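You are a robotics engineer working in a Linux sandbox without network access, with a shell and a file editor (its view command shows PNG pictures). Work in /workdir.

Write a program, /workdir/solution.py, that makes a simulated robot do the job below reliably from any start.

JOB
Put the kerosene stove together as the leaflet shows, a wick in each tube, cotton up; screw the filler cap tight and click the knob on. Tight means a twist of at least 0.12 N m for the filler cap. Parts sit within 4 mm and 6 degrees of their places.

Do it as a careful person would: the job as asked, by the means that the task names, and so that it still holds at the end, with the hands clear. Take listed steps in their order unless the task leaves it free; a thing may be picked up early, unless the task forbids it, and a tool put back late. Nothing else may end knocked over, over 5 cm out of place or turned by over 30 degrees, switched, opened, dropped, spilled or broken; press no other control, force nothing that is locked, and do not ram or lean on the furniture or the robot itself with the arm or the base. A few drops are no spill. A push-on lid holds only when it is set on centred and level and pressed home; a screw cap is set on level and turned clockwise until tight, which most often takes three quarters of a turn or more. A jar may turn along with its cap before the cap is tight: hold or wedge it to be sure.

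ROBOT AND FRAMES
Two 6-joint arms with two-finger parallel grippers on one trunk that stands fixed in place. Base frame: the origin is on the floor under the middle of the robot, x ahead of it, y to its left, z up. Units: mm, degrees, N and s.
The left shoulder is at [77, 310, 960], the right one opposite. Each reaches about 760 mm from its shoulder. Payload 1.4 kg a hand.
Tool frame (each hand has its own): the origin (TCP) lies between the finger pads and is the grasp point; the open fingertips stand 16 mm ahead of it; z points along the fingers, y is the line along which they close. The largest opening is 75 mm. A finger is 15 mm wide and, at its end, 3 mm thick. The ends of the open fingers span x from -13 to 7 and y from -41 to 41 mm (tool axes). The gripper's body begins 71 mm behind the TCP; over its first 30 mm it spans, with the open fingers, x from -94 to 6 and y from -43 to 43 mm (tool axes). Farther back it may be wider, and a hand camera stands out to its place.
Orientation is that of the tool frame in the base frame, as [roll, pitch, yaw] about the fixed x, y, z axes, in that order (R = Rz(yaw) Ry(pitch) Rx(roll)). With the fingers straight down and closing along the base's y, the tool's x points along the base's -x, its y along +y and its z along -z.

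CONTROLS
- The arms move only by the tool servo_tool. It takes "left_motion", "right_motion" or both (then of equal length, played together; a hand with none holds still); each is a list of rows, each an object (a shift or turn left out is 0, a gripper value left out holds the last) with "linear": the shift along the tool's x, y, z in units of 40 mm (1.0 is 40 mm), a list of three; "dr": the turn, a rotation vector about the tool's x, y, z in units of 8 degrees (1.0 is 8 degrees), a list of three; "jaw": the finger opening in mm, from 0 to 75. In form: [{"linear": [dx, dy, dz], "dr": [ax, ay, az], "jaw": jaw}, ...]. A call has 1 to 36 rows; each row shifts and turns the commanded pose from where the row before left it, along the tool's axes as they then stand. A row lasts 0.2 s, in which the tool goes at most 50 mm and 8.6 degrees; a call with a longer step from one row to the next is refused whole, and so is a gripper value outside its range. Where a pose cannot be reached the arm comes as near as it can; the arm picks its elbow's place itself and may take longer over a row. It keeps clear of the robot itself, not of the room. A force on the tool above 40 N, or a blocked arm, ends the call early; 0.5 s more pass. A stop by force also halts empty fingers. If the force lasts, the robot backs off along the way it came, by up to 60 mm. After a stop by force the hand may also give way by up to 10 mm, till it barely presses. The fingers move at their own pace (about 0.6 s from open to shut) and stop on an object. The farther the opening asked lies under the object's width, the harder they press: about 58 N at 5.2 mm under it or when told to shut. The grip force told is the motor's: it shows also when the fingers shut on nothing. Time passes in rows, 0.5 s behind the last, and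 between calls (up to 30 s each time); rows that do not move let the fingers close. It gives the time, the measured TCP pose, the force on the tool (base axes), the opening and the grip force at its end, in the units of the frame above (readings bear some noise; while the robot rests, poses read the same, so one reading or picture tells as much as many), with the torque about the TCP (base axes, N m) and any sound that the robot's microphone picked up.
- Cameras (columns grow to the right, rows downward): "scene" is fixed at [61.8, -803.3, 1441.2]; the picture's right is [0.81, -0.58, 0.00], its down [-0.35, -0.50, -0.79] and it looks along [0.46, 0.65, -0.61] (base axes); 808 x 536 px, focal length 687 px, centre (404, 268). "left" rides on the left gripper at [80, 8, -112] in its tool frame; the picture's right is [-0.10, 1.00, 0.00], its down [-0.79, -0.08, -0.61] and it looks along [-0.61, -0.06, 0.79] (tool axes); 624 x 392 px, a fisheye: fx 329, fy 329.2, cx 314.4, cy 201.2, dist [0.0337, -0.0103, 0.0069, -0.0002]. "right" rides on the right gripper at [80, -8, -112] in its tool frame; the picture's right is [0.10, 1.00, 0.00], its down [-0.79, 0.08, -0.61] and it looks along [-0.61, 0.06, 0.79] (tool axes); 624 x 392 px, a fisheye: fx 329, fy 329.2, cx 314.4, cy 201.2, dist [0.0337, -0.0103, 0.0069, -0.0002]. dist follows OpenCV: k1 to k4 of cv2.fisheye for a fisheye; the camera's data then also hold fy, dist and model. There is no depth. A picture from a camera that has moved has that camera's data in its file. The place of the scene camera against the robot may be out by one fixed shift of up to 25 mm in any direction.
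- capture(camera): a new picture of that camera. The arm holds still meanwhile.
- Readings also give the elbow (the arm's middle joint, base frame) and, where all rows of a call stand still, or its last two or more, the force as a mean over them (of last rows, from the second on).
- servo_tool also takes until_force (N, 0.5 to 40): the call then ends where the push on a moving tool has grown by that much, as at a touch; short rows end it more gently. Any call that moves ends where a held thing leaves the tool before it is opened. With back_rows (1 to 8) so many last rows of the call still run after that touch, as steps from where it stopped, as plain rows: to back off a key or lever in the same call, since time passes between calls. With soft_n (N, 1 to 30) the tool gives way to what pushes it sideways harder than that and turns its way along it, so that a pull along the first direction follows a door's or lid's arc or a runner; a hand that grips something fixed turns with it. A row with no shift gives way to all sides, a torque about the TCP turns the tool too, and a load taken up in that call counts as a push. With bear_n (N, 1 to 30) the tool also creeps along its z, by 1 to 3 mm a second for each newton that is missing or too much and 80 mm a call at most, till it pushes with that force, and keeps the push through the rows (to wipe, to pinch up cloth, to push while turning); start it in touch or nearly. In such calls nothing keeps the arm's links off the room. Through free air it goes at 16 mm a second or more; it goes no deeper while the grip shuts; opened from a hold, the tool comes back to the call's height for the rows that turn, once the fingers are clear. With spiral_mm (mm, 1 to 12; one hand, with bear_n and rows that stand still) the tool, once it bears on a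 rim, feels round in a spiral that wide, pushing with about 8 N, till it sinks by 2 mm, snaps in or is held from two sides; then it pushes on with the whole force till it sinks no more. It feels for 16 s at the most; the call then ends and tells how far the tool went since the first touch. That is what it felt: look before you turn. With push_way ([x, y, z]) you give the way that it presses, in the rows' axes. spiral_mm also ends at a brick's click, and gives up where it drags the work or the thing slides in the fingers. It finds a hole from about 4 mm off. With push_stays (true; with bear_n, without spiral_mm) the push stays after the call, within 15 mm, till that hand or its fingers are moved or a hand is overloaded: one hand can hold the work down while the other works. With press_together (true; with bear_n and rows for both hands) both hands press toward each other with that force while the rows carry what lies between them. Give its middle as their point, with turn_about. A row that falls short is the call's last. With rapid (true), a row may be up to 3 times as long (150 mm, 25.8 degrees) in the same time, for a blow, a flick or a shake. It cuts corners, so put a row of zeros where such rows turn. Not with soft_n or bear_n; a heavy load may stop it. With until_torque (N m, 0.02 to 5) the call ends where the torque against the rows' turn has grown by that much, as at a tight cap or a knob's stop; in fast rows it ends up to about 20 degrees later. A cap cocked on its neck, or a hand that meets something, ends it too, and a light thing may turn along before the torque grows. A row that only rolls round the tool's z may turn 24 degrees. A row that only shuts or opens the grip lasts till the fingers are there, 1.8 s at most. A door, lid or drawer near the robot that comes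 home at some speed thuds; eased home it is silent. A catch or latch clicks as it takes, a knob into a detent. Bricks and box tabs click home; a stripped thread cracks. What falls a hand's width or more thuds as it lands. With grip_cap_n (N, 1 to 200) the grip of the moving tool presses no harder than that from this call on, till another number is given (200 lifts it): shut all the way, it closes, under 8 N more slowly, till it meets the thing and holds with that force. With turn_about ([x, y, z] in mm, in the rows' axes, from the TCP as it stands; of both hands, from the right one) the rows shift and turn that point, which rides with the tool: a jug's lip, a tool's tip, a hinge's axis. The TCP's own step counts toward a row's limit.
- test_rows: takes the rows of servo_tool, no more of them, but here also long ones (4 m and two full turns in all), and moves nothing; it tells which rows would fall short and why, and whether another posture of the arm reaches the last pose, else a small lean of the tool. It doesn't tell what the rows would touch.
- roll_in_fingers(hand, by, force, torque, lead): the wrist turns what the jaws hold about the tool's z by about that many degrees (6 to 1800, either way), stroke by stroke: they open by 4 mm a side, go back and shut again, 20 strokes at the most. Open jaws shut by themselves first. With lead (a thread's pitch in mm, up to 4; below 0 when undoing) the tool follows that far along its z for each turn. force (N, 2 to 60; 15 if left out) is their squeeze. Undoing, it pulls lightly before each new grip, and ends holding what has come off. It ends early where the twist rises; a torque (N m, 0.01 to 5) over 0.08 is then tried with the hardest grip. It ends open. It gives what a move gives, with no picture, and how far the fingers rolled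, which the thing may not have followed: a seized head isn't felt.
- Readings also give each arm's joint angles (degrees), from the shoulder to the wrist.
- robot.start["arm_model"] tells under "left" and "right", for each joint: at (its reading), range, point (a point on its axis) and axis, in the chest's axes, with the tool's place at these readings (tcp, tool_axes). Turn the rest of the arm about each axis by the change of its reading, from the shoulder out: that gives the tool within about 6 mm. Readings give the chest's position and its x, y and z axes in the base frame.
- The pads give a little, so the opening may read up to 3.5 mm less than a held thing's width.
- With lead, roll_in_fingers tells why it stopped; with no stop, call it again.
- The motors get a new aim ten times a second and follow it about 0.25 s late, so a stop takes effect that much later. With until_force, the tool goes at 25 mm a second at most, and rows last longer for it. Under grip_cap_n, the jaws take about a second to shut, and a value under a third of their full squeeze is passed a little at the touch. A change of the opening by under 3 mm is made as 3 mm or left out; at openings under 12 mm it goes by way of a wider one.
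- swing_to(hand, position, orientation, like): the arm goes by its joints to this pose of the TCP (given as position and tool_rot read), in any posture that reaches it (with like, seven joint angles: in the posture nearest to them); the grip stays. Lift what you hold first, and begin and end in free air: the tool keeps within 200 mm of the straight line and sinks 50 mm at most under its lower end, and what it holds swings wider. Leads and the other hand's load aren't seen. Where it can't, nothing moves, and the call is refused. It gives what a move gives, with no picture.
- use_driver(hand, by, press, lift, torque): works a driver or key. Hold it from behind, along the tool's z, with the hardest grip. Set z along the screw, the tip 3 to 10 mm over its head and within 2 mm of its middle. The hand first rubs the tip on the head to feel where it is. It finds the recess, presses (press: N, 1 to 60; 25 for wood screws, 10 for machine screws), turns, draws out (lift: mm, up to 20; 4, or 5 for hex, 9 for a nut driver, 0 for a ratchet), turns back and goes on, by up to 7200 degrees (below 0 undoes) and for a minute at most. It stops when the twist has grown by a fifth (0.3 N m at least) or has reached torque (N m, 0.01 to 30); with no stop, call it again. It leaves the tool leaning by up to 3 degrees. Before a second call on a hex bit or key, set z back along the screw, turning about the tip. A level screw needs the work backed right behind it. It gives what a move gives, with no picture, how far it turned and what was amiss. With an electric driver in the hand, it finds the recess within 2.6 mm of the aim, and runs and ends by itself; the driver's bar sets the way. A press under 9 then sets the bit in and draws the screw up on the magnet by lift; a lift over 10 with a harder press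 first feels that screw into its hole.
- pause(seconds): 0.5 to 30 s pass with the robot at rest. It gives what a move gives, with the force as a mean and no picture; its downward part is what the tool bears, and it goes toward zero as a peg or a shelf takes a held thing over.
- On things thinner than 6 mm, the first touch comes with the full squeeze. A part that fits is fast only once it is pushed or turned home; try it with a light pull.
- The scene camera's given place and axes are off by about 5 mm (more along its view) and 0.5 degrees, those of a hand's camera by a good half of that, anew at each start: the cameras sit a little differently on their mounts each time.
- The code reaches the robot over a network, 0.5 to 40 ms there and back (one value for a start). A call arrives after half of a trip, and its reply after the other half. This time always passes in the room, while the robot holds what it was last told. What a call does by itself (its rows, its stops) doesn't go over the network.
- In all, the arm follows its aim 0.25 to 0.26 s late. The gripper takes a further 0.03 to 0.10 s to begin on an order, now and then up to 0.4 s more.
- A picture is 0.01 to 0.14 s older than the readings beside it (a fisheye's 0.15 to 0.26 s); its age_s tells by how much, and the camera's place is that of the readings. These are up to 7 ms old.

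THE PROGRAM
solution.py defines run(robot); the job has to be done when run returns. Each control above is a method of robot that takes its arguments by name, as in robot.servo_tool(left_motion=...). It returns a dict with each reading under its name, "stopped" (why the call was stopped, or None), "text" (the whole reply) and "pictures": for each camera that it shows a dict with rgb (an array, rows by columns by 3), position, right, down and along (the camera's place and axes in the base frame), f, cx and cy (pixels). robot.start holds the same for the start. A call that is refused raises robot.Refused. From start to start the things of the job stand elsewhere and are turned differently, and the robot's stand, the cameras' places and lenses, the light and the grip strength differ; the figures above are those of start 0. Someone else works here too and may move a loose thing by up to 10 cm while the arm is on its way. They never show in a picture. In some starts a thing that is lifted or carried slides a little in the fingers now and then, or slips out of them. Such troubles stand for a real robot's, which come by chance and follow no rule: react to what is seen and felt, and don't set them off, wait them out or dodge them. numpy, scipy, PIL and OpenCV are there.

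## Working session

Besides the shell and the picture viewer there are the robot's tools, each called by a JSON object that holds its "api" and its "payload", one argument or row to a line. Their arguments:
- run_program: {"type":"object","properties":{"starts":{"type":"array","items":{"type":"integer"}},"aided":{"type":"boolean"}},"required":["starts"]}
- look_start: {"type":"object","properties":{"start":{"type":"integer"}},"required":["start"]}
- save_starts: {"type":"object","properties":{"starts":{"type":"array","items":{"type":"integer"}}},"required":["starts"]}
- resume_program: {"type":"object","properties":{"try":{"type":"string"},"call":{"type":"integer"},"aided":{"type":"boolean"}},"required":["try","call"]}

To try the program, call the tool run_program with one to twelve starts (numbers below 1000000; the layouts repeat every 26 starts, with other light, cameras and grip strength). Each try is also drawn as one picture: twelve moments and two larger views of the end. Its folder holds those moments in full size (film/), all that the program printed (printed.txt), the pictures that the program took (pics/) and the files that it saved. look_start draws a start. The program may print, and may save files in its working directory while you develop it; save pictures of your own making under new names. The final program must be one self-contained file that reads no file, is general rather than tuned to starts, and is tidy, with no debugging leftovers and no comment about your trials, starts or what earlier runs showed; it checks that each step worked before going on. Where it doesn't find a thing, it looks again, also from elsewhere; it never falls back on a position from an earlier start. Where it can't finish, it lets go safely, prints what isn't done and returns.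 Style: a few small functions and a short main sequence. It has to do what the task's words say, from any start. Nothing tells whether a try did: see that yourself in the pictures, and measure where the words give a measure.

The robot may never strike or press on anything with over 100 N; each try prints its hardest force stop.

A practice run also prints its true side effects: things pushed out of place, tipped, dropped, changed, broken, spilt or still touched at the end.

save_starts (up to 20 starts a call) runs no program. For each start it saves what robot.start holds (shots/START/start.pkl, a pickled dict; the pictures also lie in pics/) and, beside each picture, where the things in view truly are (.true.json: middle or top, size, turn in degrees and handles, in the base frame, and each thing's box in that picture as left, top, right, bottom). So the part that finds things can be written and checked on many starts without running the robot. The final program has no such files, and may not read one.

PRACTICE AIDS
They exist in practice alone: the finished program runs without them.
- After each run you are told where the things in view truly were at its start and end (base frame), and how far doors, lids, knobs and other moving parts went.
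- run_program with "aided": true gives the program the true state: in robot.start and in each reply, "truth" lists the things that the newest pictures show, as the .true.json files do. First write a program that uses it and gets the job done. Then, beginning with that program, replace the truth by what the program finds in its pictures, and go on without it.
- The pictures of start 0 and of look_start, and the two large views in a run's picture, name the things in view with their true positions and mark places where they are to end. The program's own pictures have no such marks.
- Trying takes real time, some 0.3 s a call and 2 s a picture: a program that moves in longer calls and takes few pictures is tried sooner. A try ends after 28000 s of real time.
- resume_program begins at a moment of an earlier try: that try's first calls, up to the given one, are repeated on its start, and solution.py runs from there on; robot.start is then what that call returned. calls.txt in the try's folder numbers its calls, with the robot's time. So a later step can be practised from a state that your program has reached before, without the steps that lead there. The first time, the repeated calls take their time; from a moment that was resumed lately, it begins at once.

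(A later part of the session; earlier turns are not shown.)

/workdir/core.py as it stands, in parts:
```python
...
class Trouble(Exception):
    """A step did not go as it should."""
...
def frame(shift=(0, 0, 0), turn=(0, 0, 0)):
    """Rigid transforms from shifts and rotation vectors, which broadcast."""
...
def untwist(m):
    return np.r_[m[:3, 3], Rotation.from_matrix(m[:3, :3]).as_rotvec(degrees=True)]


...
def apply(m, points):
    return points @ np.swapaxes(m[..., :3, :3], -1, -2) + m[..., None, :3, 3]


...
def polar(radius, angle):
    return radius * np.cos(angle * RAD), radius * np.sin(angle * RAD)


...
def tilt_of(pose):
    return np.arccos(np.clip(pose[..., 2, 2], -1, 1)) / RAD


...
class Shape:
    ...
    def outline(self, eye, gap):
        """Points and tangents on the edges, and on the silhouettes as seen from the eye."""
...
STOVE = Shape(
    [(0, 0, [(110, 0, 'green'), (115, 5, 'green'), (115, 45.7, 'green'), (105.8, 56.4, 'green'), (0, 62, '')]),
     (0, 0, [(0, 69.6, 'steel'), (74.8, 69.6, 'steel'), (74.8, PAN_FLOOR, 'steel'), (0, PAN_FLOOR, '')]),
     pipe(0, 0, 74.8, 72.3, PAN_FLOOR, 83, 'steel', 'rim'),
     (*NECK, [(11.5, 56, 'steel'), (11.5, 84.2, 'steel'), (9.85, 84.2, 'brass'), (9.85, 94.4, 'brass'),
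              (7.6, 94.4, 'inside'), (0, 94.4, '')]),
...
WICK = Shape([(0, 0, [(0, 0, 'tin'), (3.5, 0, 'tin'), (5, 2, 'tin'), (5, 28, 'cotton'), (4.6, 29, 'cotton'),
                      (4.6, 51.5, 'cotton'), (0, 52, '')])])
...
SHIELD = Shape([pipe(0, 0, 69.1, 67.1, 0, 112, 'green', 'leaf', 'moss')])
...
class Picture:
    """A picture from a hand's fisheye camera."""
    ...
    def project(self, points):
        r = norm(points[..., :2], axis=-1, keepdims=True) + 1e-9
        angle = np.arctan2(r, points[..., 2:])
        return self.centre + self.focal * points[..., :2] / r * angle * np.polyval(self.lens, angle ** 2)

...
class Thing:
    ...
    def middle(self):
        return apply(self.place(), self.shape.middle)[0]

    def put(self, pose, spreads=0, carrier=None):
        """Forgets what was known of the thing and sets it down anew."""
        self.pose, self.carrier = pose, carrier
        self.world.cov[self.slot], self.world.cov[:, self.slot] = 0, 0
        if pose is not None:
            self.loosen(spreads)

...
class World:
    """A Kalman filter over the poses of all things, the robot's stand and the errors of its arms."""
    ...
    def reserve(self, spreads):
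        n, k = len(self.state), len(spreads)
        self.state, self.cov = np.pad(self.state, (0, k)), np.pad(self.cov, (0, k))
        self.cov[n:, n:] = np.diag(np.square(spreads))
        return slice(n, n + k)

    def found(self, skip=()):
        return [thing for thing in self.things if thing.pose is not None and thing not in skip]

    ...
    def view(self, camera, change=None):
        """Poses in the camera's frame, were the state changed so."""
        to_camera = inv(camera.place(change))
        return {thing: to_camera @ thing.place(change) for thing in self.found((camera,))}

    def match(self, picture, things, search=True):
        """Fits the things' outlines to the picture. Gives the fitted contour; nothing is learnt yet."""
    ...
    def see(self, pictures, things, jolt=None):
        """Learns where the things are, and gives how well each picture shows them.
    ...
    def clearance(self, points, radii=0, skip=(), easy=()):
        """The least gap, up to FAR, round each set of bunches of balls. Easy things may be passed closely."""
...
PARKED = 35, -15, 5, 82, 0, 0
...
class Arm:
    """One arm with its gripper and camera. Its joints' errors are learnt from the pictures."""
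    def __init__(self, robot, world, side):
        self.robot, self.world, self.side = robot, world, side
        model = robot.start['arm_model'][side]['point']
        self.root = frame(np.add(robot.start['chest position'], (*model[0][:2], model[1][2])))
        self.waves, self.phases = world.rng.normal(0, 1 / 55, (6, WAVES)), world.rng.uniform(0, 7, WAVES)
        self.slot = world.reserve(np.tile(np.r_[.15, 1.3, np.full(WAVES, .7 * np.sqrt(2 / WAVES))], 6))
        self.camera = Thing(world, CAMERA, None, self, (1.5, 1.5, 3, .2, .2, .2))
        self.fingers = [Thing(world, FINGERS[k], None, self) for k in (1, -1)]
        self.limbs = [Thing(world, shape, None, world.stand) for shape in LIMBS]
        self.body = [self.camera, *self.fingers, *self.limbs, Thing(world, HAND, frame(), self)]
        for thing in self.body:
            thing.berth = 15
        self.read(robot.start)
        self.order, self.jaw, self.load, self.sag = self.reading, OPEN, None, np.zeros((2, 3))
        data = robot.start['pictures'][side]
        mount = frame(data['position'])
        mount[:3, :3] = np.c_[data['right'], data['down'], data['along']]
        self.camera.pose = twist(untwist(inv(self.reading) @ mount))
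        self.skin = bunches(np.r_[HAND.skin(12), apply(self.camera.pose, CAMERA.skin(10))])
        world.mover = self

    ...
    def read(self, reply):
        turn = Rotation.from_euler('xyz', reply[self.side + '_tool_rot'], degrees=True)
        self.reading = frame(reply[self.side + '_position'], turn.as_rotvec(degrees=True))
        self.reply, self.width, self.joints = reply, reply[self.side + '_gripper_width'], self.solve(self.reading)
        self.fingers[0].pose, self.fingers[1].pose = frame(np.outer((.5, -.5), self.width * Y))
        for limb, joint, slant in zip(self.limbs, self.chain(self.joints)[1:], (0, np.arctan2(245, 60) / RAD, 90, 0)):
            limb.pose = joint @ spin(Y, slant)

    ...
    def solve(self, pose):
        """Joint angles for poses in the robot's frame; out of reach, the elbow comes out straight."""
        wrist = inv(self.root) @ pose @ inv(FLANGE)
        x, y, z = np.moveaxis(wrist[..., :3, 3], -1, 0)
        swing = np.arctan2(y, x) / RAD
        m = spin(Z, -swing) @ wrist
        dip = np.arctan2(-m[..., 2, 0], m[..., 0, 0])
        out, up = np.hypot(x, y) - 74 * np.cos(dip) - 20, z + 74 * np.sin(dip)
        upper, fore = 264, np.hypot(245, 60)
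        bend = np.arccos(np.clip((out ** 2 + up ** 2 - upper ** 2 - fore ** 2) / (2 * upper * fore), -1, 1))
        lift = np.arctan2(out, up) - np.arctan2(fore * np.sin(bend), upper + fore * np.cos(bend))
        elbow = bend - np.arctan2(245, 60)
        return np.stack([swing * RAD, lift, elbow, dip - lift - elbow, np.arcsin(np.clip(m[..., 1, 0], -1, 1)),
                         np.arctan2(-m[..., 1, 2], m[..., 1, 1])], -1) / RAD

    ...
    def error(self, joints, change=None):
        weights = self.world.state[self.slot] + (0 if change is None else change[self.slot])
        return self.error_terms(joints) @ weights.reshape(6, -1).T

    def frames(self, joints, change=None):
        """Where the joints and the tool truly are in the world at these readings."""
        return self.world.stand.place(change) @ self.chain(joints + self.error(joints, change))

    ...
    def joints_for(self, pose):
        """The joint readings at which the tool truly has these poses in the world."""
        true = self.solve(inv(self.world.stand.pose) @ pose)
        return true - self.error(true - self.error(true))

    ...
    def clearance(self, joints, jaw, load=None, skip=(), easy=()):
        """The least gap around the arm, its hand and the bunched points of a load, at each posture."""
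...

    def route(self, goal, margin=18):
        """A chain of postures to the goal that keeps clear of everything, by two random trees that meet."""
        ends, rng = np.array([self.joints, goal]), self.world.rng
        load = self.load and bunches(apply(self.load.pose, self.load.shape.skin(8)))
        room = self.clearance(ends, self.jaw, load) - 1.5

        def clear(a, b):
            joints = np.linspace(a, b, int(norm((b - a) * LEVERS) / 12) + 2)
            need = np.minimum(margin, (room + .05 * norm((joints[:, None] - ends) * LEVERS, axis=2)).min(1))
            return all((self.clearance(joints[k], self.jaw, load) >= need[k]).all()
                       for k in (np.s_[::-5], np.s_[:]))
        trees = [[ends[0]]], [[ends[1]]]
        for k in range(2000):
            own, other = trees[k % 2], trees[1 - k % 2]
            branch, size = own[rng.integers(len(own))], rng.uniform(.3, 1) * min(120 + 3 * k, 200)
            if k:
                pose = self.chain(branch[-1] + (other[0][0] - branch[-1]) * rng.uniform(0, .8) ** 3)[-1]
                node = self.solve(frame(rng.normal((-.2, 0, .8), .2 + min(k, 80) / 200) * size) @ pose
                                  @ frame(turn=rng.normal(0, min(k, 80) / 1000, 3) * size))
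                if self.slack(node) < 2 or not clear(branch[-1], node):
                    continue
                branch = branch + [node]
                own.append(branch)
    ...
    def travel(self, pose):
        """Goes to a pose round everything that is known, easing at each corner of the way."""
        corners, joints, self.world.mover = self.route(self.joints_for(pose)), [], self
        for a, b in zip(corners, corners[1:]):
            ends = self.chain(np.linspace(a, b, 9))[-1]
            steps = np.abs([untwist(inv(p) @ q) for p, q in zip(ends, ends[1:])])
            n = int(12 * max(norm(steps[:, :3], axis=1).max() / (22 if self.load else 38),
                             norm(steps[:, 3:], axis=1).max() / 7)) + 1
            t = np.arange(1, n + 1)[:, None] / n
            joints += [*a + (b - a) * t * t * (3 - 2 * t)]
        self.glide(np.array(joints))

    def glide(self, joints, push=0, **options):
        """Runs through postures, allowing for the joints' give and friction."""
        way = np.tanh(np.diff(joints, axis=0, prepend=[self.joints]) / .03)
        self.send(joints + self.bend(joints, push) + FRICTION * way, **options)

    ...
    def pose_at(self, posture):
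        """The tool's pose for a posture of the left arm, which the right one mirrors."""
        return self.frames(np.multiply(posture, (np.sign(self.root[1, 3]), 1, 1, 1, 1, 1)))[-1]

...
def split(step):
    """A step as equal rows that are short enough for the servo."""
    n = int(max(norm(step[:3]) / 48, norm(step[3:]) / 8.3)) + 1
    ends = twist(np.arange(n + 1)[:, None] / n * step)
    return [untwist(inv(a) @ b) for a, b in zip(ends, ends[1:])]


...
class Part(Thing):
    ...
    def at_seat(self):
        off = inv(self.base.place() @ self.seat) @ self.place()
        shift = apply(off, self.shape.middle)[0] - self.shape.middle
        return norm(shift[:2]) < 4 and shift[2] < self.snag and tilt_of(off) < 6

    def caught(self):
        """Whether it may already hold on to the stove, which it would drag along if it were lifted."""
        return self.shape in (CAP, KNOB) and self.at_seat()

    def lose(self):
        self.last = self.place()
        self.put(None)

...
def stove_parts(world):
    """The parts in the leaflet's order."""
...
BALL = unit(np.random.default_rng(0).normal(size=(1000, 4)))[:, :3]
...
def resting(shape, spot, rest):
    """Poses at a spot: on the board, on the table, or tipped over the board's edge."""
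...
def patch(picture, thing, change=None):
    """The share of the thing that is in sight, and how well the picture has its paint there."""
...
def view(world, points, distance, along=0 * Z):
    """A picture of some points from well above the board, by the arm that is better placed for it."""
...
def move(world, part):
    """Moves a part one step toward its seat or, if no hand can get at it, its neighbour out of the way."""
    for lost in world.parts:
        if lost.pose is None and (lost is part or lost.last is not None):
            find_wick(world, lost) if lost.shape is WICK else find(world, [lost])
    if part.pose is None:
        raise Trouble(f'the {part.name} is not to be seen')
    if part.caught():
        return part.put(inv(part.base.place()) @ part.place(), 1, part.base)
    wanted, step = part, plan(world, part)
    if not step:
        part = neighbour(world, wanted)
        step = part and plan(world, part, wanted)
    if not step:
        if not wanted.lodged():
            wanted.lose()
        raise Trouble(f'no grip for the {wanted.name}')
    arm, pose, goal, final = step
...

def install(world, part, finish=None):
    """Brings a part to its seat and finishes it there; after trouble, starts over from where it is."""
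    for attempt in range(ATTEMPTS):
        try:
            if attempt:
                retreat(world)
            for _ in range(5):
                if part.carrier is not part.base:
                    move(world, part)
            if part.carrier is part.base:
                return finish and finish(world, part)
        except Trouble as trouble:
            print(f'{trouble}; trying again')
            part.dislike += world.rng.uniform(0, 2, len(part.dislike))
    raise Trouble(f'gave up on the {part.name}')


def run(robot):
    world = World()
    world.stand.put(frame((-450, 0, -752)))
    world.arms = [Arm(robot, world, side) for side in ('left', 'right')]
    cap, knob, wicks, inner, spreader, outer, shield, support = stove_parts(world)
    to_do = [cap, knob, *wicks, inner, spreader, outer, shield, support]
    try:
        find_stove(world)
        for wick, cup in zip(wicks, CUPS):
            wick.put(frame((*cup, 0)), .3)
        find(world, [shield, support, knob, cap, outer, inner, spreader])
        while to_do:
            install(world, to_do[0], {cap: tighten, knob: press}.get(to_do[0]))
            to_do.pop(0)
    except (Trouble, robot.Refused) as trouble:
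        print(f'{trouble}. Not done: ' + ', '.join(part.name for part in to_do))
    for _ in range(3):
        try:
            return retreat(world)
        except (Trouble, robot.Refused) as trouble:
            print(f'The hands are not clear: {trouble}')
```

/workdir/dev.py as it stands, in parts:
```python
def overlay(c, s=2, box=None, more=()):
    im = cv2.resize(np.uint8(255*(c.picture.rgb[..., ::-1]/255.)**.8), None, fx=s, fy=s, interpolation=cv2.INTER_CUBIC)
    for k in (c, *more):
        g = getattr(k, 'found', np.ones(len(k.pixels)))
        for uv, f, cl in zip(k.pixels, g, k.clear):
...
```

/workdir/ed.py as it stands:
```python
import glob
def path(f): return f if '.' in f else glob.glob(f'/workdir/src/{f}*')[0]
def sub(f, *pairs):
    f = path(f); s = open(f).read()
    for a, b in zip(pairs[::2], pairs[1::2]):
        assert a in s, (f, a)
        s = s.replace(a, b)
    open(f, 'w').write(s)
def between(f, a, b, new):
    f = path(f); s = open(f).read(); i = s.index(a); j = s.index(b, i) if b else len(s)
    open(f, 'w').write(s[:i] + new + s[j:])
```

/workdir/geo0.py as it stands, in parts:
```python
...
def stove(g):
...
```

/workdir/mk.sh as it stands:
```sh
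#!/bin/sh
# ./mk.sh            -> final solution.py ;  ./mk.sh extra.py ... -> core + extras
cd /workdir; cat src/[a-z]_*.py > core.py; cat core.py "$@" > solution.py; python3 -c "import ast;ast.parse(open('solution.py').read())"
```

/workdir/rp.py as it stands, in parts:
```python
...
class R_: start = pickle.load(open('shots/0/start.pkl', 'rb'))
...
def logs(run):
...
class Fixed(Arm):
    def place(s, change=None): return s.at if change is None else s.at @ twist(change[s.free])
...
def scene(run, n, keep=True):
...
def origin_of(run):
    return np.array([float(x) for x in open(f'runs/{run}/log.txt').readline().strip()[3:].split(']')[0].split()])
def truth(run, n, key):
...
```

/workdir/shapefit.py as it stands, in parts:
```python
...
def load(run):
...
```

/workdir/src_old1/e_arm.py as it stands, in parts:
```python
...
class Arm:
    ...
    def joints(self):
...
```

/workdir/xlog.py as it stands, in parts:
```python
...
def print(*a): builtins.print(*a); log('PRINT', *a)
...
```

```bash
cd /workdir; python3 t54.py $(ls -d runs/03[5689]* runs/04[014]* | while read d; do [ -f $d/log.pkl ] && echo $d; done) 2>&1 | grep -v 'lever knob' | cut -c1-150
```

```text
108 pan support p217->p218 [ 18. 253.  13.] -> [ 34. 325.  13.] tool [-28. 229.  62.] jaw 19.2
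110 pan support p261->p262 [ 22. 323.  13.] -> [-36. 257.  13.] tool [-27. 301.  68.] jaw 19.8
117 heat shield p8->p9 [  63. -228.   56.] -> [   9. -261.   56.] tool [   1. -238.  174.] jaw 74.9
118 heat shield p233->p234 [  71. -326.   56.] -> [  78. -320.   56.] tool [ -37. -294.  221.] jaw 74.8
105 filler cap p15->p16 [-188.   30.    9.] -> [-169.  -22.    9.] tool [-188.   30.   58.] jaw 44.9
155 outer burner sleeve p165->p166 [-153. -353.   48.] -> [-151. -355.   48.] tool [ -91. -245.   71.] jaw 73.8
155 inner burner sleeve p166->p167 [ -54. -209.   30.] -> [ -56. -204.   29.] tool [ -83. -248.   46.] jaw 73.8
219 pan support p145->p146 [ 11. 357.  13.] -> [  2. 275.  13.] tool [-161.  333.   63.] jaw 25.0
219 enamel tumbler p221->p221 [ 60. 715.  26.] -> [ 60. 810.  26.] tool [-25. 395.  64.] jaw 19.8
219 enamel tumbler p221->p222 [ 60. 810.  26.] -> [ 60. 715.  26.] tool [-88. 416. 195.] jaw 74.6
232 outer burner sleeve p13->p14 [ -97. -382.   48.] -> [ -48. -341.   48.] tool [   0. -454.  167.] jaw 75.0
232 inner burner sleeve p183->p184 [-116. -220.   46.] -> [-113. -221.   48.] tool [-110. -250.   57.] jaw 57.0
243 inner burner sleeve p189->p190 [  22. -486.   18.] -> [  34. -484.   17.] tool [  23. -516.   41.] jaw 74.5
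243 inner burner sleeve p190->p191 [  34. -484.   17.] -> [  30. -484.   17.] tool [  20. -517.   25.] jaw 74.5
246 outer burner sleeve p96->p97 [-185. -243.   48.] -> [-184. -246.   48.] tool [-195. -121.   37.] jaw 36.3
246 outer burner sleeve p97->p98 [-184. -246.   48.] -> [-182. -253.   48.] tool [-196. -125.   32.] jaw 36.5
246 outer burner sleeve p98->p99 [-182. -253.   48.] -> [-179. -253.   48.] tool [-204. -116.   60.] jaw 19.7
246 pan support p334->p335 [  6. 334.  13.] -> [-30. 253.  13.] tool [-45. 325.  61.] jaw 19.9
248 outer burner sleeve p187->p188 [ -14. -204.   48.] -> [  53. -191.   48.] tool [-118. -168.   75.] jaw 28.1
250 inner burner sleeve p171->p172 [   0. -416.   44.] -> [   4. -416.   44.] tool [-155. -392.  236.] jaw 74.9
276 heat shield p229->p230 [ 101. -251.   56.] -> [ 105. -248.   56.] tool [ 124. -184.  111.] jaw 19.1
282 enamel tumbler p230->p230 [ 60. 715.  26.] -> [ 60. 810.  26.] tool [-265.  567.  176.] jaw 74.8
282 enamel tumbler p230->p236 [ 60. 810.  26.] -> [ 60. 715.  26.] tool [-131.  402.  215.] jaw 74.8
285 outer burner sleeve p168->p169 [-153. -353.   48.] -> [-157. -356.   48.] tool [-106. -276.   74.] jaw 73.9
285 inner burner sleeve p169->p170 [ -84. -253.   29.] -> [ -91. -245.   29.] tool [-102. -286.   51.] jaw 73.9
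285 inner burner sleeve p170->p171 [ -91. -245.   29.] -> [ -88. -247.   29.] tool [-102. -286.   38.] jaw 73.9
285 outer burner sleeve p170->p171 [-157. -356.   48.] -> [-158. -360.   48.] tool [-102. -286.   38.] jaw 73.9
285 outer burner sleeve p171->p172 [-158. -360.   48.] -> [-159. -363.   48.] tool [-102. -285.   80.] jaw 58.9
282 inner burner sleeve p168->p169 [   8. -493.   17.] -> [ 131. -485.   18.] tool [-189. -432.  218.] jaw 74.5
293 pan support p130->p131 [-13. 339.  13.] -> [-39. 255.  13.] tool [-163.  259.   87.] jaw 9.0
295 pan support p547->p548 [ 18. 294.  13.] -> [ 22. 297.  13.] tool [-100.  370.  234.] jaw 75.0
310 filler cap p23->p24 [-226.   87.    3.] -> [-226.   92.    3.] tool [-224.   97.   23.] jaw 45.5
310 stove tank p55->p56 [-13.  -7. 110.] -> [-20. -12. 107.] tool [-216.  116.  209.] jaw 74.9
310 stove tank p57->p58 [-20. -12. 107.] -> [-23. -18. 104.] tool [-216.  117.  209.] jaw 74.9
295 inner burner sleeve p166->p167 [  22. -486.   18.] -> [  35. -486.   17.] tool [  22. -517.   41.] jaw 74.1
328 pan support p236->p237 [  7. 280.  13.] -> [-46. 319.  13.] tool [-36. 307.  63.] jaw 19.6
336 pan support p43->p44 [-35. 316.  13.] -> [-41. 336.  13.] tool [-225.   87.   59.] jaw 28.8
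336 stove tank p43->p44 [ -3.   0. 103.] -> [-36. 118. 103.] tool [-225.   87.   59.] jaw 28.8
```

```bash
cd /workdir; cat > t63.py <<'E'
from rp import *
S = np.array([485, -30, 752.]); out = []
for n in (642, 651):
    f = glob.glob(f'runs/045_start1004/pics/{n}_*t.png')[0]; d = json.load(open(f[:-3] + 'json')); d['rgb'] = np.ascontiguousarray(cv2.imread(f)[..., ::-1])
    w = World(); w.stand.put(frame(-S)); a = Fixed(R_, w, 'right'); m = frame(np.array(d['position']) - S); m[:3, :3] = np.c_[d['right'], d['down'], d['along']]
    a.at = m @ inv(a.camera.pose); a.free = w.reserve((8, 8, 8, 2, 2, 2)); w.arms = [a]; [l.put(None) for l in a.limbs]; w.stand.pose = None
    a.width = 19 if n < 650 else 3; a.fingers[0].pose, a.fingers[1].pose = frame(np.outer((.5, -.5), a.width * Y))
    c, k, ws, inner, spr, outer, shield, sup = stove_parts(w)
    shield.put([p for p in resting(SHIELD, np.array([136, -250, 0.]), frame()) if tilt_of(p) > 3][0], 1)
    things = [w.board, shield]
    if n < 650: outer.put(frame((-162, -290, 0))); things.append(outer)
    pic = Picture(d, a.camera)
    for _ in range(3):
        ct = w.match(pic, things); a.at = a.place(ct.change); print(n, ct.quality, ct.change[a.free])
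    im = cv2.imread(f)
    for pose, col in ((frame(), (255, 0, 0)), (frame((-27, -1, 0), 13 * Z), (0, 0, 255))):
        cam = inv(a.camera.place()) @ pose
        for p in pic.project(apply(cam, STOVE.outline(inv(cam)[:3, 3], 3)[0])): cv2.circle(im, tuple(p.round().astype(int)), 1, col, -1)
    for p in ct.pixels: cv2.circle(im, tuple(p.round().astype(int)), 1, (0, 255, 255), -1)
    out.append(im[::-1, ::-1])
cv2.imwrite('v/a.png', np.hstack(out))
E
OMP_NUM_THREADS=1 python3 t63.py
```

```text
642 0.684402305369037 [-1.14  4.26 -6.74 -4.51 -3.73  5.34]
642 0.6858807519797494 [ 0.13  0.18 -0.67 -0.04 -0.04  0.06]
642 0.6834921810086273 [ 0.02  0.   -0.11 -0.    0.01  0.  ]
651 0.5124295276308404 [-1.68  6.44 -9.62 -3.69 -3.64  5.63]
651 0.5098266654877684 [ 0.29  0.23 -1.13 -0.03 -0.07  0.07]
651 0.5133486118575149 [ 0.07 -0.17 -0.06 -0.03 -0.01 -0.01]
```

View /workdir/v/a.png

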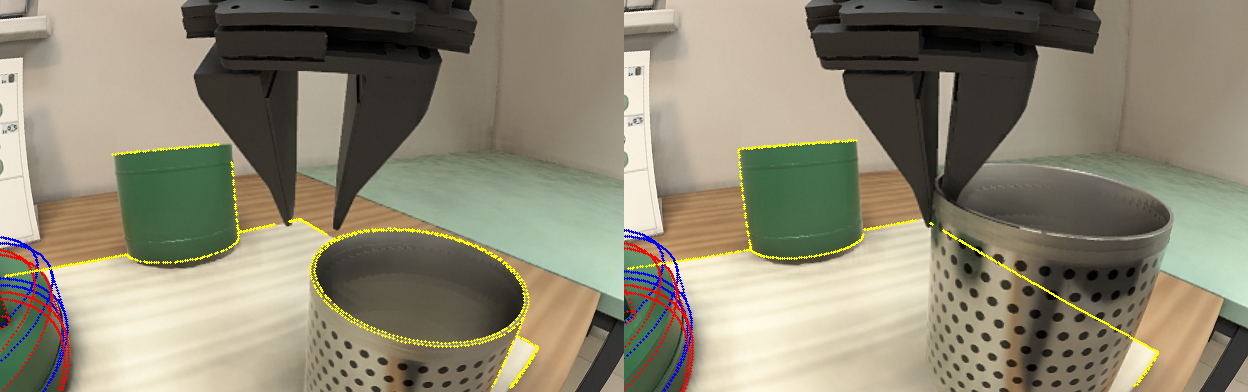

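```bash
cd /workdir; python3 - <<'E'
import cv2,numpy as np,glob
a=cv2.imread('v/a.png'); r=cv2.imread(glob.glob('runs/045_start1004/pics/642_*t.png')[0])[::-1,::-1]
cv2.imwrite('v/b.png',np.hstack([cv2.resize(x[215:392,0:120],None,fx=4,fy=4,interpolation=cv2.INTER_CUBIC) for x in (r,a)]))
E
```

```text
(no output)
```

View /workdir/v/b.png

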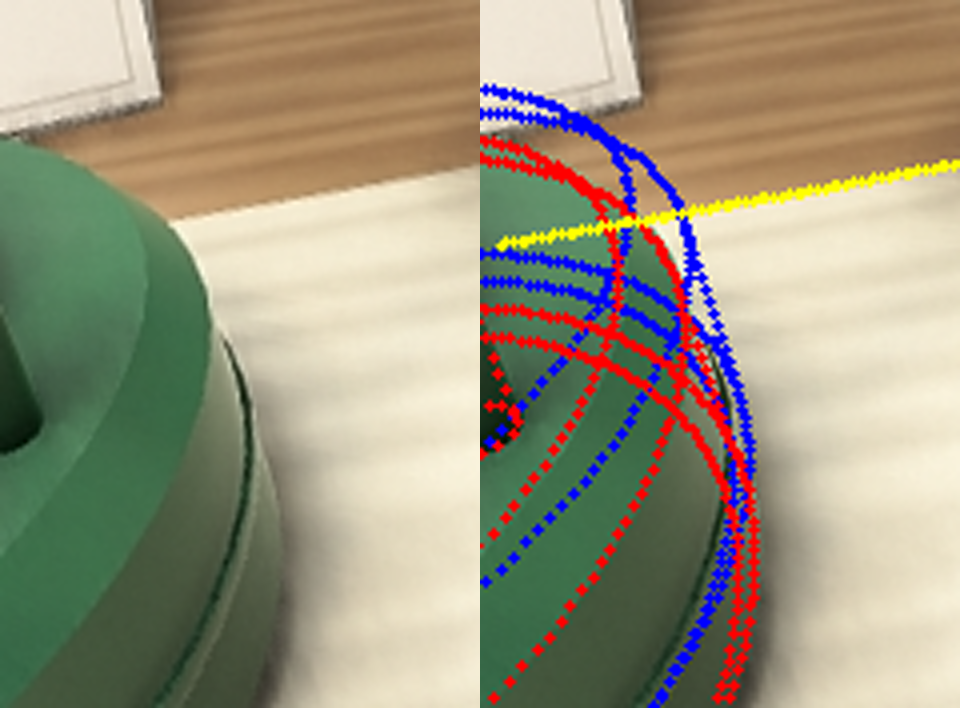

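```bash
cd /workdir; cat > t64.py <<'E'
from rp import *
S = np.array([485, -30, 752.])
def load(n):
    f = glob.glob(f'runs/045_start1004/pics/{n}_*t.png')[0]; d = json.load(open(f[:-3] + 'json')); d['rgb'] = np.ascontiguousarray(cv2.imread(f)[..., ::-1])
    m = frame(d['position']); m[:3, :3] = np.c_[d['right'], d['down'], d['along']]; return d, m
w = World(); w.stand.put(frame(-S)); w.stove.put(frame()); w.arms = L, R = [Arm(R_, w, s) for s in ('left', 'right')]
c, k, ws, inner, spr, outer, shield, sup = stove_parts(w)
for p in (c, k, *ws, inner, spr): p.put(p.seat, 0, p.base)
outer.put(frame((-162, -290, 0))); sup.put(frame((7, 280, 0))); shield.put(frame((136, -250, 0)))
def at(arm, n, width):
    d, m = load(n); T = m @ inv(arm.camera.pose)
    arm.read({arm.side + '_tool_rot': Rotation.from_matrix(T[:3, :3]).as_euler('xyz', degrees=True), arm.side + '_position': T[:3, 3], arm.side + '_gripper_width': width}); arm.jaw = width
    return Picture(d, arm.camera)
for arm, ns, wd in ((L, (576, 598, 617, 638), 75), (R, (577, 599, 618, 639), 22)):
    for n in ns:
        pic = at(arm, n, wd)
        q = [w.see([pic], w.landmarks) for _ in range(2)]
        print(n, q, arm.joints, 'err', arm.error(arm.joints), 'tool', arm.place()[:3, 3])
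def closest(arm, js):
    others = [t for t in w.found() if t is not w.stove]
    g = w.clearance(np.zeros((1, 1, 16, 3)))
    return arm.clearance(js, arm.jaw, None, [t for t in others if t not in arm.body])
jr = R.joints.copy(); at(R, 642, 19); goal = R.joints.copy(); at(R, 639, 19)
for arm, g in ((L, L.joints_for(L.pose_at(PARKED))), (R, goal)):
    js = np.linspace(arm.joints, g, 25); print(arm.side, 'straight', closest(arm, js).round(0))
    for seed in range(6):
        w.rng = np.random.default_rng(seed); nodes = arm.route(g)
        js = np.concatenate([np.linspace(a, b, 20) for a, b in zip(nodes, nodes[1:])]); gp = closest(arm, js)
        print('  ', len(nodes), [arm.frames(n)[-1][:3, 3].round().tolist() for n in nodes], gp.min().round(1), arm.frames(js[gp.argmin()])[-1][:3, 3].round())
E
OMP_NUM_THREADS=1 python3 t64.py
```

```text
576 [[np.float64(0.7399541810768261)], [np.float64(0.7361590018984766)]] [-42.53 -11.6   23.19  35.81   2.73  -7.11] err [-0.03  1.84 -1.41  1.79  2.51  0.98] tool [-160.38  101.3   264.44]
598 [[np.float64(0.7144353726459776)], [np.float64(0.723171958558392)]] [-42.54 -12.05  23.76  35.69   2.63  -7.09] err [-0.37  2.46 -1.68  1.57  2.71  0.84] tool [-161.42   99.56  262.31]
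617 [[np.float64(0.7324910027720684)], [np.float64(0.7366457293571803)]] [-34.41  -9.15  29.06  17.   -10.23   5.25] err [-0.22  1.86 -1.64  2.09  2.71  0.65] tool [-109.73   91.21  256.41]
638 [[np.float64(0.6834538014678463)], [np.float64(0.7035707430167575)]] [-34.42  -9.39  29.54  16.82 -10.2    5.31] err [-0.1   1.96 -1.96  2.24  2.43  0.77] tool [-110.12   91.76  256.34]
577 [[np.float64(0.4880935859755752)], [np.float64(0.49560994602271685)]] [ 30.57  42.34 -41.41  64.43   3.96 -10.13] err [ 0.89 -1.08  0.3  -3.65  0.42  1.55] tool [ 13.7    5.61 234.45]
599 [[np.float64(0.3323533971284746)], [np.float64(0.3472313814889792)]] [ 30.62  41.95 -31.32  55.36   4.25 -10.16] err [ 0.96 -1.93  2.34 -4.93  0.49  1.63] tool [ 12.72   7.64 190.01]
618 [[np.float64(0.33719727913912584)], [np.float64(0.33646599755167145)]] [ 31.56  53.26 -59.46  76.85  -0.67  -0.71] err [ 1.03 -1.35  1.38 -4.33  0.49  1.38] tool [ 14.07  10.59 218.83]
639 [[np.float64(0.33089089315812037)], [np.float64(0.3283131478907734)]] [ 31.49  57.16 -68.09  81.11  -0.63  -0.77] err [ 0.94 -0.38 -0.07 -3.6   0.58  1.22] tool [ 19.05  12.41 222.05]
left straight [50. 50. 50. 50. 50. 50. 50. 50. 50. 50. 50. 50. 50. 50. 50. 50. 50. 50. 50. 50. 50. 50. 50. 50. 50.]
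   2 [[-110.0, 92.0, 256.0], [-247.0, 456.0, 327.0]] 50.0 [-110.   92.  256.]
   2 [[-110.0, 92.0, 256.0], [-247.0, 456.0, 327.0]] 50.0 [-110.   92.  256.]
   2 [[-110.0, 92.0, 256.0], [-247.0, 456.0, 327.0]] 50.0 [-110.   92.  256.]
   2 [[-110.0, 92.0, 256.0], [-247.0, 456.0, 327.0]] 50.0 [-110.   92.  256.]
   2 [[-110.0, 92.0, 256.0], [-247.0, 456.0, 327.0]] 50.0 [-110.   92.  256.]
   2 [[-110.0, 92.0, 256.0], [-247.0, 456.0, 327.0]] 50.0 [-110.   92.  256.]
right straight [46. 42. 40. 41. 44. 45. 48. 50. 50. 50. 50. 45. 39. 35. 32. 31. 31. 33. 40. 50. 50. 50. 50. 50. 50.]
   2 [[20.0, 13.0, 219.0], [-115.0, -248.0, 120.0]] 30.9 [  -9. -148.  185.]
   2 [[20.0, 13.0, 219.0], [-115.0, -248.0, 120.0]] 30.9 [  -9. -148.  185.]
   2 [[20.0, 13.0, 219.0], [-115.0, -248.0, 120.0]] 30.9 [  -9. -148.  185.]
   2 [[20.0, 13.0, 219.0], [-115.0, -248.0, 120.0]] 30.9 [  -9. -148.  185.]
   2 [[20.0, 13.0, 219.0], [-115.0, -248.0, 120.0]] 30.9 [  -9. -148.  185.]
   2 [[20.0, 13.0, 219.0], [-115.0, -248.0, 120.0]] 30.9 [  -9. -148.  185.]
```

```bash
cd /workdir; grep -h '^< insert' runs/04[14]*/log.txt | sed -E 's/.*sag//' | tr -d '[]' | awk '{m=sqrt($1*$1+$2*$2); print int(m), int($3)}' | sort -n | awk '{a[$1]++} END{for(k in a) print "lateral sag",k,a[k]}' | sort -k3 -n; cat > t65.py <<'E'
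from rp import *
import re, subprocess
def marks(run):
    L = open(f'runs/{run}/log.txt').read().split('\n'); out = []; cur = None
    for l in L:
        m = re.match(r'> (insert|seated) c\d+ (inner|flame|outer|heat|pan)', l)
        if m: cur = m.groups()
        m = re.match(r'\s+p(\d+) c\d+ (\w\w) (inner|flame|outer|heat|pan)', l)
        if m and cur and m.group(3) == cur[1]: out.append((*cur, int(m.group(1)))); cur = None
    return out
ORDER = ['inner', 'flame', 'outer', 'heat', 'pan']
for run in sys.argv[1:]:
    run = run.replace('runs/', '')
    for kind, name, n in marks(run):
        if (kind, name) not in (('seated', 'inner'), ('insert', 'outer'), ('insert', 'heat'), ('insert', 'pan'), ('seated', 'pan')): continue
        row = {}
        for m in (n - 1, n):
            pic, w, P = scene(run, m)
            for other in ORDER[:ORDER.index(name)] if name != 'inner' else ['flame']:
                p = P[other]; keep = p.pose
                p.put(P['inner'].place() @ p.seat if name == 'inner' else p.pose, (1, 1, 1, .5, .5, 0))
                c = w.match(pic, [p], False); share, paint = patch(pic, p, c.change)
                row.setdefault(other, []).append(f'{share:.2f} {c.quality:.2f} {paint:.2f} {len(c.found)}'); p.put(p.pose)
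        for o, v in row.items(): print(run[-3:], kind, name, n, o, ' | '.join(v), flush=True)
E
(OMP_NUM_THREADS=1 python3 t65.py runs/044_start{295,310,293,337,328,326,312} runs/039* > a1.txt 2>&1 &  OMP_NUM_THREADS=1 python3 t65.py runs/041* runs/040* > a2.txt 2>&1; wait); cat a1.txt a2.txt > a.txt; grep 'seated inner' a.txt | cut -d' ' -f1,6-; echo;  grep 'insert outer.*flame' a.txt | cut -d' ' -f1,6-
```

```text
lateral sag 0 64
lateral sag 1 55
lateral sag 2 38
lateral sag 3 30
lateral sag 4 15
lateral sag 5 6
lateral sag 6 2
lateral sag 7 3
lateral sag 8 3
lateral sag 9 1
lateral sag 10 2
lateral sag 11 1
295 0.80 0.38 0.36 59 | 0.46 0.21 0.13 155
310 0.77 0.34 0.27 81 | 0.57 0.31 -0.20 162
293 0.81 0.30 -0.08 73 | 0.95 0.38 0.18 175
337 0.87 0.30 -0.29 92 | 0.99 0.23 0.23 235
328 0.81 0.34 -0.12 77 | 0.97 0.24 -0.45 186
326 0.68 0.40 -0.15 70 | 1.00 0.25 -0.36 188
312 0.73 0.22 -0.44 81 | 0.94 0.35 -0.63 181
230 0.72 0.20 -0.24 68 | 0.46 0.20 -0.45 176
233 0.81 0.24 -0.15 87 | 0.56 0.38 -0.47 151
242 0.92 0.32 -0.60 71 | 0.99 0.32 -0.52 182
243 0.51 0.29 -0.17 57 | 0.97 0.27 -0.60 183
246 0.88 0.34 -0.04 79 | 1.00 0.31 -0.60 190
248 0.78 0.31 -0.47 81 | 1.00 0.27 -0.65 177
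250 0.85 0.27 -0.62 87 | 0.81 0.40 -0.31 156
257 0.77 0.30 0.31 87 | 0.99 0.28 -0.66 193
276 0.79 0.37 -0.40 77 | 0.97 0.33 -0.40 174
289 0.48 0.35 -0.19 51 | 0.94 0.33 -0.40 174
293 0.83 0.36 -0.22 72 | 0.94 0.41 0.27 175
295 0.54 0.31 0.43 56 | 0.76 0.38 0.23 159
298 0.90 0.31 -0.30 76 | 1.00 0.27 -0.47 201
308 0.53 0.20 -0.75 55 | 0.69 0.20 -0.49 158
310 0.76 0.30 0.03 83 | 0.43 0.31 -0.28 168
269 0.77 0.35 0.41 87 | 0.98 0.27 -0.67 183
272 0.85 0.23 -0.57 77 | 0.99 0.26 -0.75 190
273 0.85 0.29 -0.63 79 | 0.97 0.24 -0.62 184
274 0.91 0.23 -0.86 83 | 1.00 0.27 -0.62 179
276 0.66 0.34 -0.44 59 | 0.96 0.32 -0.44 174
284 0.81 0.26 -0.09 84 | 0.57 0.33 -0.27 156
285 0.81 0.37 -0.56 67 | 1.00 0.26 -0.72 198

295 0.50 0.52 0.53 53 | 0.00 0.00 0.00 0
310 0.76 0.69 0.41 68 | 0.00 0.00 0.00 0
293 0.49 0.61 -0.02 58 | 0.00 0.00 0.00 0
337 0.68 0.56 -0.39 63 | 0.00 0.00 0.00 0
328 0.88 0.64 -0.24 74 | 0.00 0.00 0.00 0
326 0.47 0.46 0.27 48 | 0.00 0.00 0.00 0
312 0.45 0.45 -0.49 46 | 0.00 0.00 0.00 0
230 0.48 0.48 -0.33 53 | 0.00 0.00 0.00 0
233 0.85 0.47 -0.50 77 | 0.00 0.00 0.00 0
242 0.86 0.42 -0.54 77 | 0.00 0.00 0.00 0
243 0.72 0.54 -0.56 68 | 0.00 0.00 0.00 0
246 0.70 0.64 0.25 73 | 0.00 0.06 0.00 2
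248 0.82 0.45 -0.62 72 | 0.00 0.00 0.00 0
250 0.50 0.52 0.02 61 | 0.00 0.00 0.00 0
257 0.67 0.61 0.16 67 | 0.00 0.00 0.00 0
276 0.33 0.47 -0.52 45 | 0.00 0.00 0.00 0
289 0.29 0.48 0.07 43 | 0.00 0.00 0.00 0
293 0.46 0.62 0.36 55 | 0.00 0.00 0.00 0
295 0.57 0.55 0.39 57 | 0.00 0.00 0.00 0
298 0.53 0.59 0.52 66 | 0.00 0.00 0.00 0
308 0.65 0.60 -0.52 57 | 0.00 0.00 0.00 0
310 0.76 0.59 0.18 70 | 0.00 0.00 0.00 0
269 0.77 0.50 0.30 63 | 0.00 0.00 0.00 0
272 0.67 0.67 -0.52 72 | 0.00 0.00 0.00 0
273 0.87 0.66 -0.54 71 | 0.00 0.00 0.00 0
273 0.33 0.49 -0.78 41 | 0.00 0.00 0.00 0
274 0.77 0.31 -0.83 62 | 0.00 0.00 0.00 0
276 0.82 0.54 -0.58 72 | 0.00 0.00 0.00 0
284 0.47 0.54 -0.27 51 | 0.00 0.00 0.00 0
285 0.39 0.55 -0.62 46 | 0.00 0.00 0.00 0
```

```bash
cd /workdir; python3 - <<'E'
import collections, numpy as np
D = collections.defaultdict(list)
for l in open('a.txt'):
    t = l.replace('|', '').split()
    if len(t) < 13: print(l[:100]); continue
    v = np.array(t[5:], float).reshape(2, 4)
    for k in (0, 1):
        if v[k, 0] > .45: D[t[1], t[2], t[4], 'on own'.split()[k]].append(v[k, 1])
for k, v in D.items(): print(k, len(v), np.percentile(v, (0, 10, 50, 90, 100)).round(2))
E
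```

```text
('seated', 'inner', 'flame', 'on') 29 [0.2  0.23 0.31 0.37 0.4 ]
('seated', 'inner', 'flame', 'own') 28 [0.2  0.22 0.28 0.38 0.41]
('insert', 'outer', 'inner', 'on') 27 [0.42 0.45 0.6  0.75 0.78]
('insert', 'outer', 'flame', 'on') 25 [0.31 0.45 0.55 0.65 0.69]
('insert', 'heat', 'outer', 'on') 30 [0.54 0.68 0.78 0.84 0.92]
('insert', 'pan', 'flame', 'on') 27 [0.52 0.59 0.7  0.78 0.82]
('insert', 'pan', 'flame', 'own') 22 [0.52 0.59 0.7  0.79 0.82]
('seated', 'pan', 'flame', 'on') 26 [0.46 0.56 0.72 0.77 0.78]
('seated', 'pan', 'flame', 'own') 29 [0.65 0.69 0.75 0.79 0.81]
('insert', 'pan', 'heat', 'on') 13 [0.57 0.58 0.61 0.69 0.7 ]
('insert', 'heat', 'flame', 'on') 18 [0.3  0.36 0.52 0.62 0.71]
('insert', 'pan', 'heat', 'own') 2 [0.66 0.66 0.66 0.67 0.67]
('seated', 'pan', 'heat', 'on') 5 [0.57 0.57 0.6  0.65 0.65]
```

```bash
cd /workdir; python3 - <<'E'
import re, glob, collections, numpy as np
D = collections.defaultdict(list)
for f in glob.glob('runs/04[014]*/log.txt') + glob.glob('runs/039*/log.txt'):
    for l in open(f):
        if l.startswith('> insert'): name = l.split()[3]; n = 0
        if re.match(r'\s+p\d+ c\d+ \w\w ', l): n += 1
        if l.startswith('< insert'): D[name].append([float(x) for x in l.split('sag')[1].strip(' []\n').split()] + [n])
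    n = 0
for k, v in D.items():
    v = np.array(v); print(k, len(v), 'lat', np.percentile(np.hypot(v[:, 0], v[:, 1]), (50, 90, 100)).round(1), 'z', np.percentile(v[:, 2], (0, 10, 50, 90, 100)).round(1), 'rot', np.percentile(np.linalg.norm(v[:, 3:6], axis=1), (50, 90, 100)).round(1), 'n', np.percentile(v[:, 6], (50, 90, 100)))
E
```

```text
filler 31 lat [ 0.7  2.2 11.3] z [-8.  -1.2 -0.1  0.8  8. ] rot [0.1 0.3 2.2] n [4. 5. 8.]
knob 31 lat [1.4 3.9 6.9] z [-2.5 -0.9  0.1  2.6  8. ] rot [0.2 0.4 0.5] n [3. 4. 5.]
wick 248 lat [ 1.7  5.  10.5] z [-5.  -1.6  0.2  3.8  8. ] rot [0.3 0.4 2.1] n [ 4.  5. 11.]
inner 29 lat [2.2 3.6 7.4] z [-6.3 -5.1 -1.4  0.8  7.1] rot [0.6 0.9 1.2] n [ 5.  8. 10.]
flame 29 lat [1.8 4.7 7.3] z [-3.8 -2.1 -0.2  3.5  5.9] rot [0.3 0.5 1. ] n [ 8.  10.4 16. ]
outer 29 lat [2.7 4.2 7.1] z [-6.9 -6.1 -3.  -0.7  6.5] rot [0.7 1.1 1.3] n [ 6.   8.4 12. ]
heat 29 lat [3.5 5.5 6.6] z [-7.4 -6.1 -3.9 -1.6  5.6] rot [1.1 1.4 1.5] n [6. 8. 9.]
pan 29 lat [ 3.2  5.8 10.5] z [-8.  -7.9 -5.7 -2.6  3.9] rot [1.1 1.5 2.4] n [4.  5.2 7. ]
```

```bash
cd /workdir; cat > t66.py <<'E'
"""can a shoved stove be found again from one picture?"""
from rp import *
rng = np.random.default_rng(1)
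for run in sys.argv[1:]:
    L = open(f'runs/{run}/log.txt').read(); import re
    ns = [int(x) for x in re.findall(r'p(\d+) c\d+ \w\w flame', L)]; n = ns[-1] - 1
    for size in (15, 30, 45):
        row = []
        for jolts in ([(8, 4)], [(8, 4)] * 2, [(8, 4), (22, 11)], [(8, 4), (22, 11), (8, 4)]):
            ok = 0; r = np.random.default_rng(size)
            for _ in range(4):
                pic, w, P = scene(run, n); true = w.stove.pose
                for p in P.values():
                    if p.pose is not None and norm(p.middle()[:2]) < 135: p.put(inv(true) @ p.pose, 0, w.stove)
                w.stove.put(frame((*polar(size, r.uniform(0, 360)), 0), r.choice((-1, 1)) * size * .45 * Z) @ true, (.5, .5, 0, 0, 0, .2))
                for a, b in jolts: q = w.see([pic], w.landmarks, (a, a, 0, 0, 0, b))
                ok += norm(untwist(inv(true) @ w.stove.pose)) < 3
            row.append(ok)
        print(run, size, row, flush=True)
E
(OMP_NUM_THREADS=1 timeout 550 python3 t66.py 044_start295 044_start328 > a1.txt 2>&1 & OMP_NUM_THREADS=1 timeout 550 python3 t66.py 044_start326 044_start312 > a2.txt 2>&1; wait); cat a1.txt a2.txt
```

```text
044_start295 15 [np.int64(4), np.int64(4), np.int64(4), np.int64(4)]
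044_start295 30 [np.int64(2), np.int64(2), np.int64(3), np.int64(3)]
044_start295 45 [np.int64(0), np.int64(0), np.int64(0), np.int64(1)]
044_start328 15 [np.int64(4), np.int64(4), np.int64(4), np.int64(4)]
044_start328 30 [np.int64(3), np.int64(4), np.int64(4), np.int64(4)]
044_start328 45 [np.int64(0), np.int64(0), np.int64(0), np.int64(1)]
044_start326 15 [np.int64(4), np.int64(4), np.int64(4), np.int64(4)]
044_start326 30 [np.int64(0), np.int64(0), np.int64(4), np.int64(4)]
044_start326 45 [np.int64(0), np.int64(0), np.int64(2), np.int64(2)]
044_start312 15 [np.int64(4), np.int64(4), np.int64(4), np.int64(4)]
044_start312 30 [np.int64(2), np.int64(2), np.int64(4), np.int64(4)]
044_start312 45 [np.int64(0), np.int64(0), np.int64(0), np.int64(0)]
```

```bash
cd /workdir; cat > t67.py <<'E'
from rp import *
for run, key, a, b in (('032_start112','inner',175,176),('032_start116','support',262,263),('032_start120','support',278,279),('035_start108','support',217,218),('035_start110','support',261,262),('035_start117','shield',8,9),('036_start105','cap',15,16),('038_start219','support',145,146),('038_start232','outer',13,14),('039_start246','support',334,335),('039_start248','outer',187,188),('041_start293','support',130,131),('044_start328','support',236,237)):
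    (p, t, y), (q, u, z) = truth(run, a, key)[0], truth(run, b, key)[0]
    print(run, key, round(norm(q - p)), 'yaw', y, z, 'calls', logs(run)[a]['call'], logs(run)[b]['call'], 'tool dist', [round(norm(logs(run)[k]['tool'][:3, 3] - p)) for k in (a, b)])
E
python3 t67.py; python3 t54.py $(ls -d runs/03[25689]* runs/04[014]* | while read d; do [ -f $d/log.pkl ] && echo $d; done) 2>&1 | grep 'lever knob' | awk '{print}' | python3 -c "
import sys,re,numpy as np
for l in sys.stdin:
    v=[np.array(x.split(),float) for x in re.findall(r'\[(.*?)\]',l)]
    if np.linalg.norm(v[0]-v[1])>20 and v[0][2]<20: print(l.strip()[:130])"
```

```text
032_start112 inner 54 yaw 26.0 27.0 calls 538 542 tool dist [422, 78]
032_start116 support 85 yaw -168.0 -165.0 calls 726 728 tool dist [156, 73]
032_start120 support 58 yaw -93.0 -94.0 calls 795 799 tool dist [323, 74]
035_start108 support 74 yaw -90.0 -90.0 calls 582 585 tool dist [306, 71]
035_start110 support 88 yaw 85.0 86.0 calls 768 772 tool dist [359, 77]
035_start117 shield 63 yaw 83.0 82.0 calls 16 18 tool dist [304, 134]
036_start105 cap 55 yaw 55.0 52.0 calls 34 37 tool dist [212, 49]
038_start219 support 82 yaw 15.0 13.0 calls 439 442 tool dist [189, 181]
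038_start232 outer 64 yaw 18.0 22.0 calls 28 30 tool dist [130, 170]
039_start246 support 89 yaw -170.0 -170.0 calls 983 985 tool dist [171, 71]
039_start248 outer 68 yaw -151.0 -151.0 calls 557 560 tool dist [250, 113]
041_start293 support 88 yaw -102.0 -102.0 calls 415 418 tool dist [173, 185]
044_start328 support 66 yaw -93.0 -92.0 calls 663 667 tool dist [342, 72]
```

```bash
cd /workdir; python3 - <<'E'
from ed import *
sub('e_arm', '''    def route(self, goal, margin=18):
        """A chain of postures to the goal that keeps clear of everything, by two random trees that meet."""
''', '''    def route(self, goal):
        """A chain of postures to the goal that keeps clear of everything, by two random trees that meet.

        The margin is wide at first, and narrows as the search goes on."""
''')
sub('e_arm', '''            own, other = trees[k % 2], trees[1 - k % 2]
''', '''            own, other, margin = trees[k % 2], trees[1 - k % 2], max(18, 32 - k / 10)
''')
sub('e_arm', '''        self.glide(np.array(joints))

''', '''        self.sag = 0 * self.sag
        self.glide(np.array(joints))

''')
sub('e_parts', '''    def caught(self):
''', '''    def settle_in(self):
        self.put(inv(self.base.place()) @ self.place(), 1, self.base)

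    def caught(self):
''')
sub('h_move', '''    for lost in world.parts:
        if lost.pose is None''', '''    sought = part.pose is None and part.shape is not WICK
    for lost in world.parts:
        if lost.pose is None''')
sub('h_move', '''    if part.caught():
        return part.put(inv(part.base.place()) @ part.place(), 1, part.base)
''', '''    if part.caught() or sought and part.at_seat():
        return part.put(inv(part.base.place()) @ part.place(), 1, part.base)
''')
sub('e_parts', '''    def settle_in(self):
        self.put(inv(self.base.place()) @ self.place(), 1, self.base)

''', '')
sub('i_main', '''def install(world, part, finish=None):
''', '''def inspect(world, spreader):
    """Looks from above whether a knock has shoved the stove, or thrown the spreader off its sleeve."""
    for along in (0 * Z, 2 * Y, 2 * X):
        picture = view(world, spreader.middle() + 70 * BALL[:60] - 20 * Z, 280, along)
        world.see([picture], world.landmarks, (22, 22, 0, 0, 0, 11))
        if world.see([picture], [spreader], (3, 3, 2, 3, 3, 0))[0] > .45:
            return
    spreader.lose()
    raise Trouble('the flame spreader has come off')


def install(world, part, finish=None):
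''')
sub('i_main', '''            to_do.pop(0)
''', '''            to_do.pop(0)
            if spreader not in to_do:
                install(world, spreader, inspect)
''')
E
./mk.sh; sed -n 60,80p fake.py
```

```text
                    if part.carrier is not part.base: core.move(world, part)
                if part is parts[0]: a, ang = plan_strokes(world, part); g = part.grip; print(f' turn:{a.side[0]}{lean_of(part.place() @ g)}{ang}z{(g @ frame(PAD * Z))[2, 3]:.0f}', end=''); robot.r.update(left_wrist_torque=[0, 0, 1], right_wrist_torque=[0, 0, 1]); part.put(frame((*NECK, 84))); core.tighten(world, part)
                if part is parts[1]: world.clicked = True; robot.want = 0; core.press(world, part)
            except Trouble as e:
                print(f' ##{part.name}: {e}', end=''); part.put(part.seat, 0, part.base)
                for a in world.arms: a.load = None
        print(f' | {time.time() - t0:.0f}s {robot.n} calls', flush=True)
```

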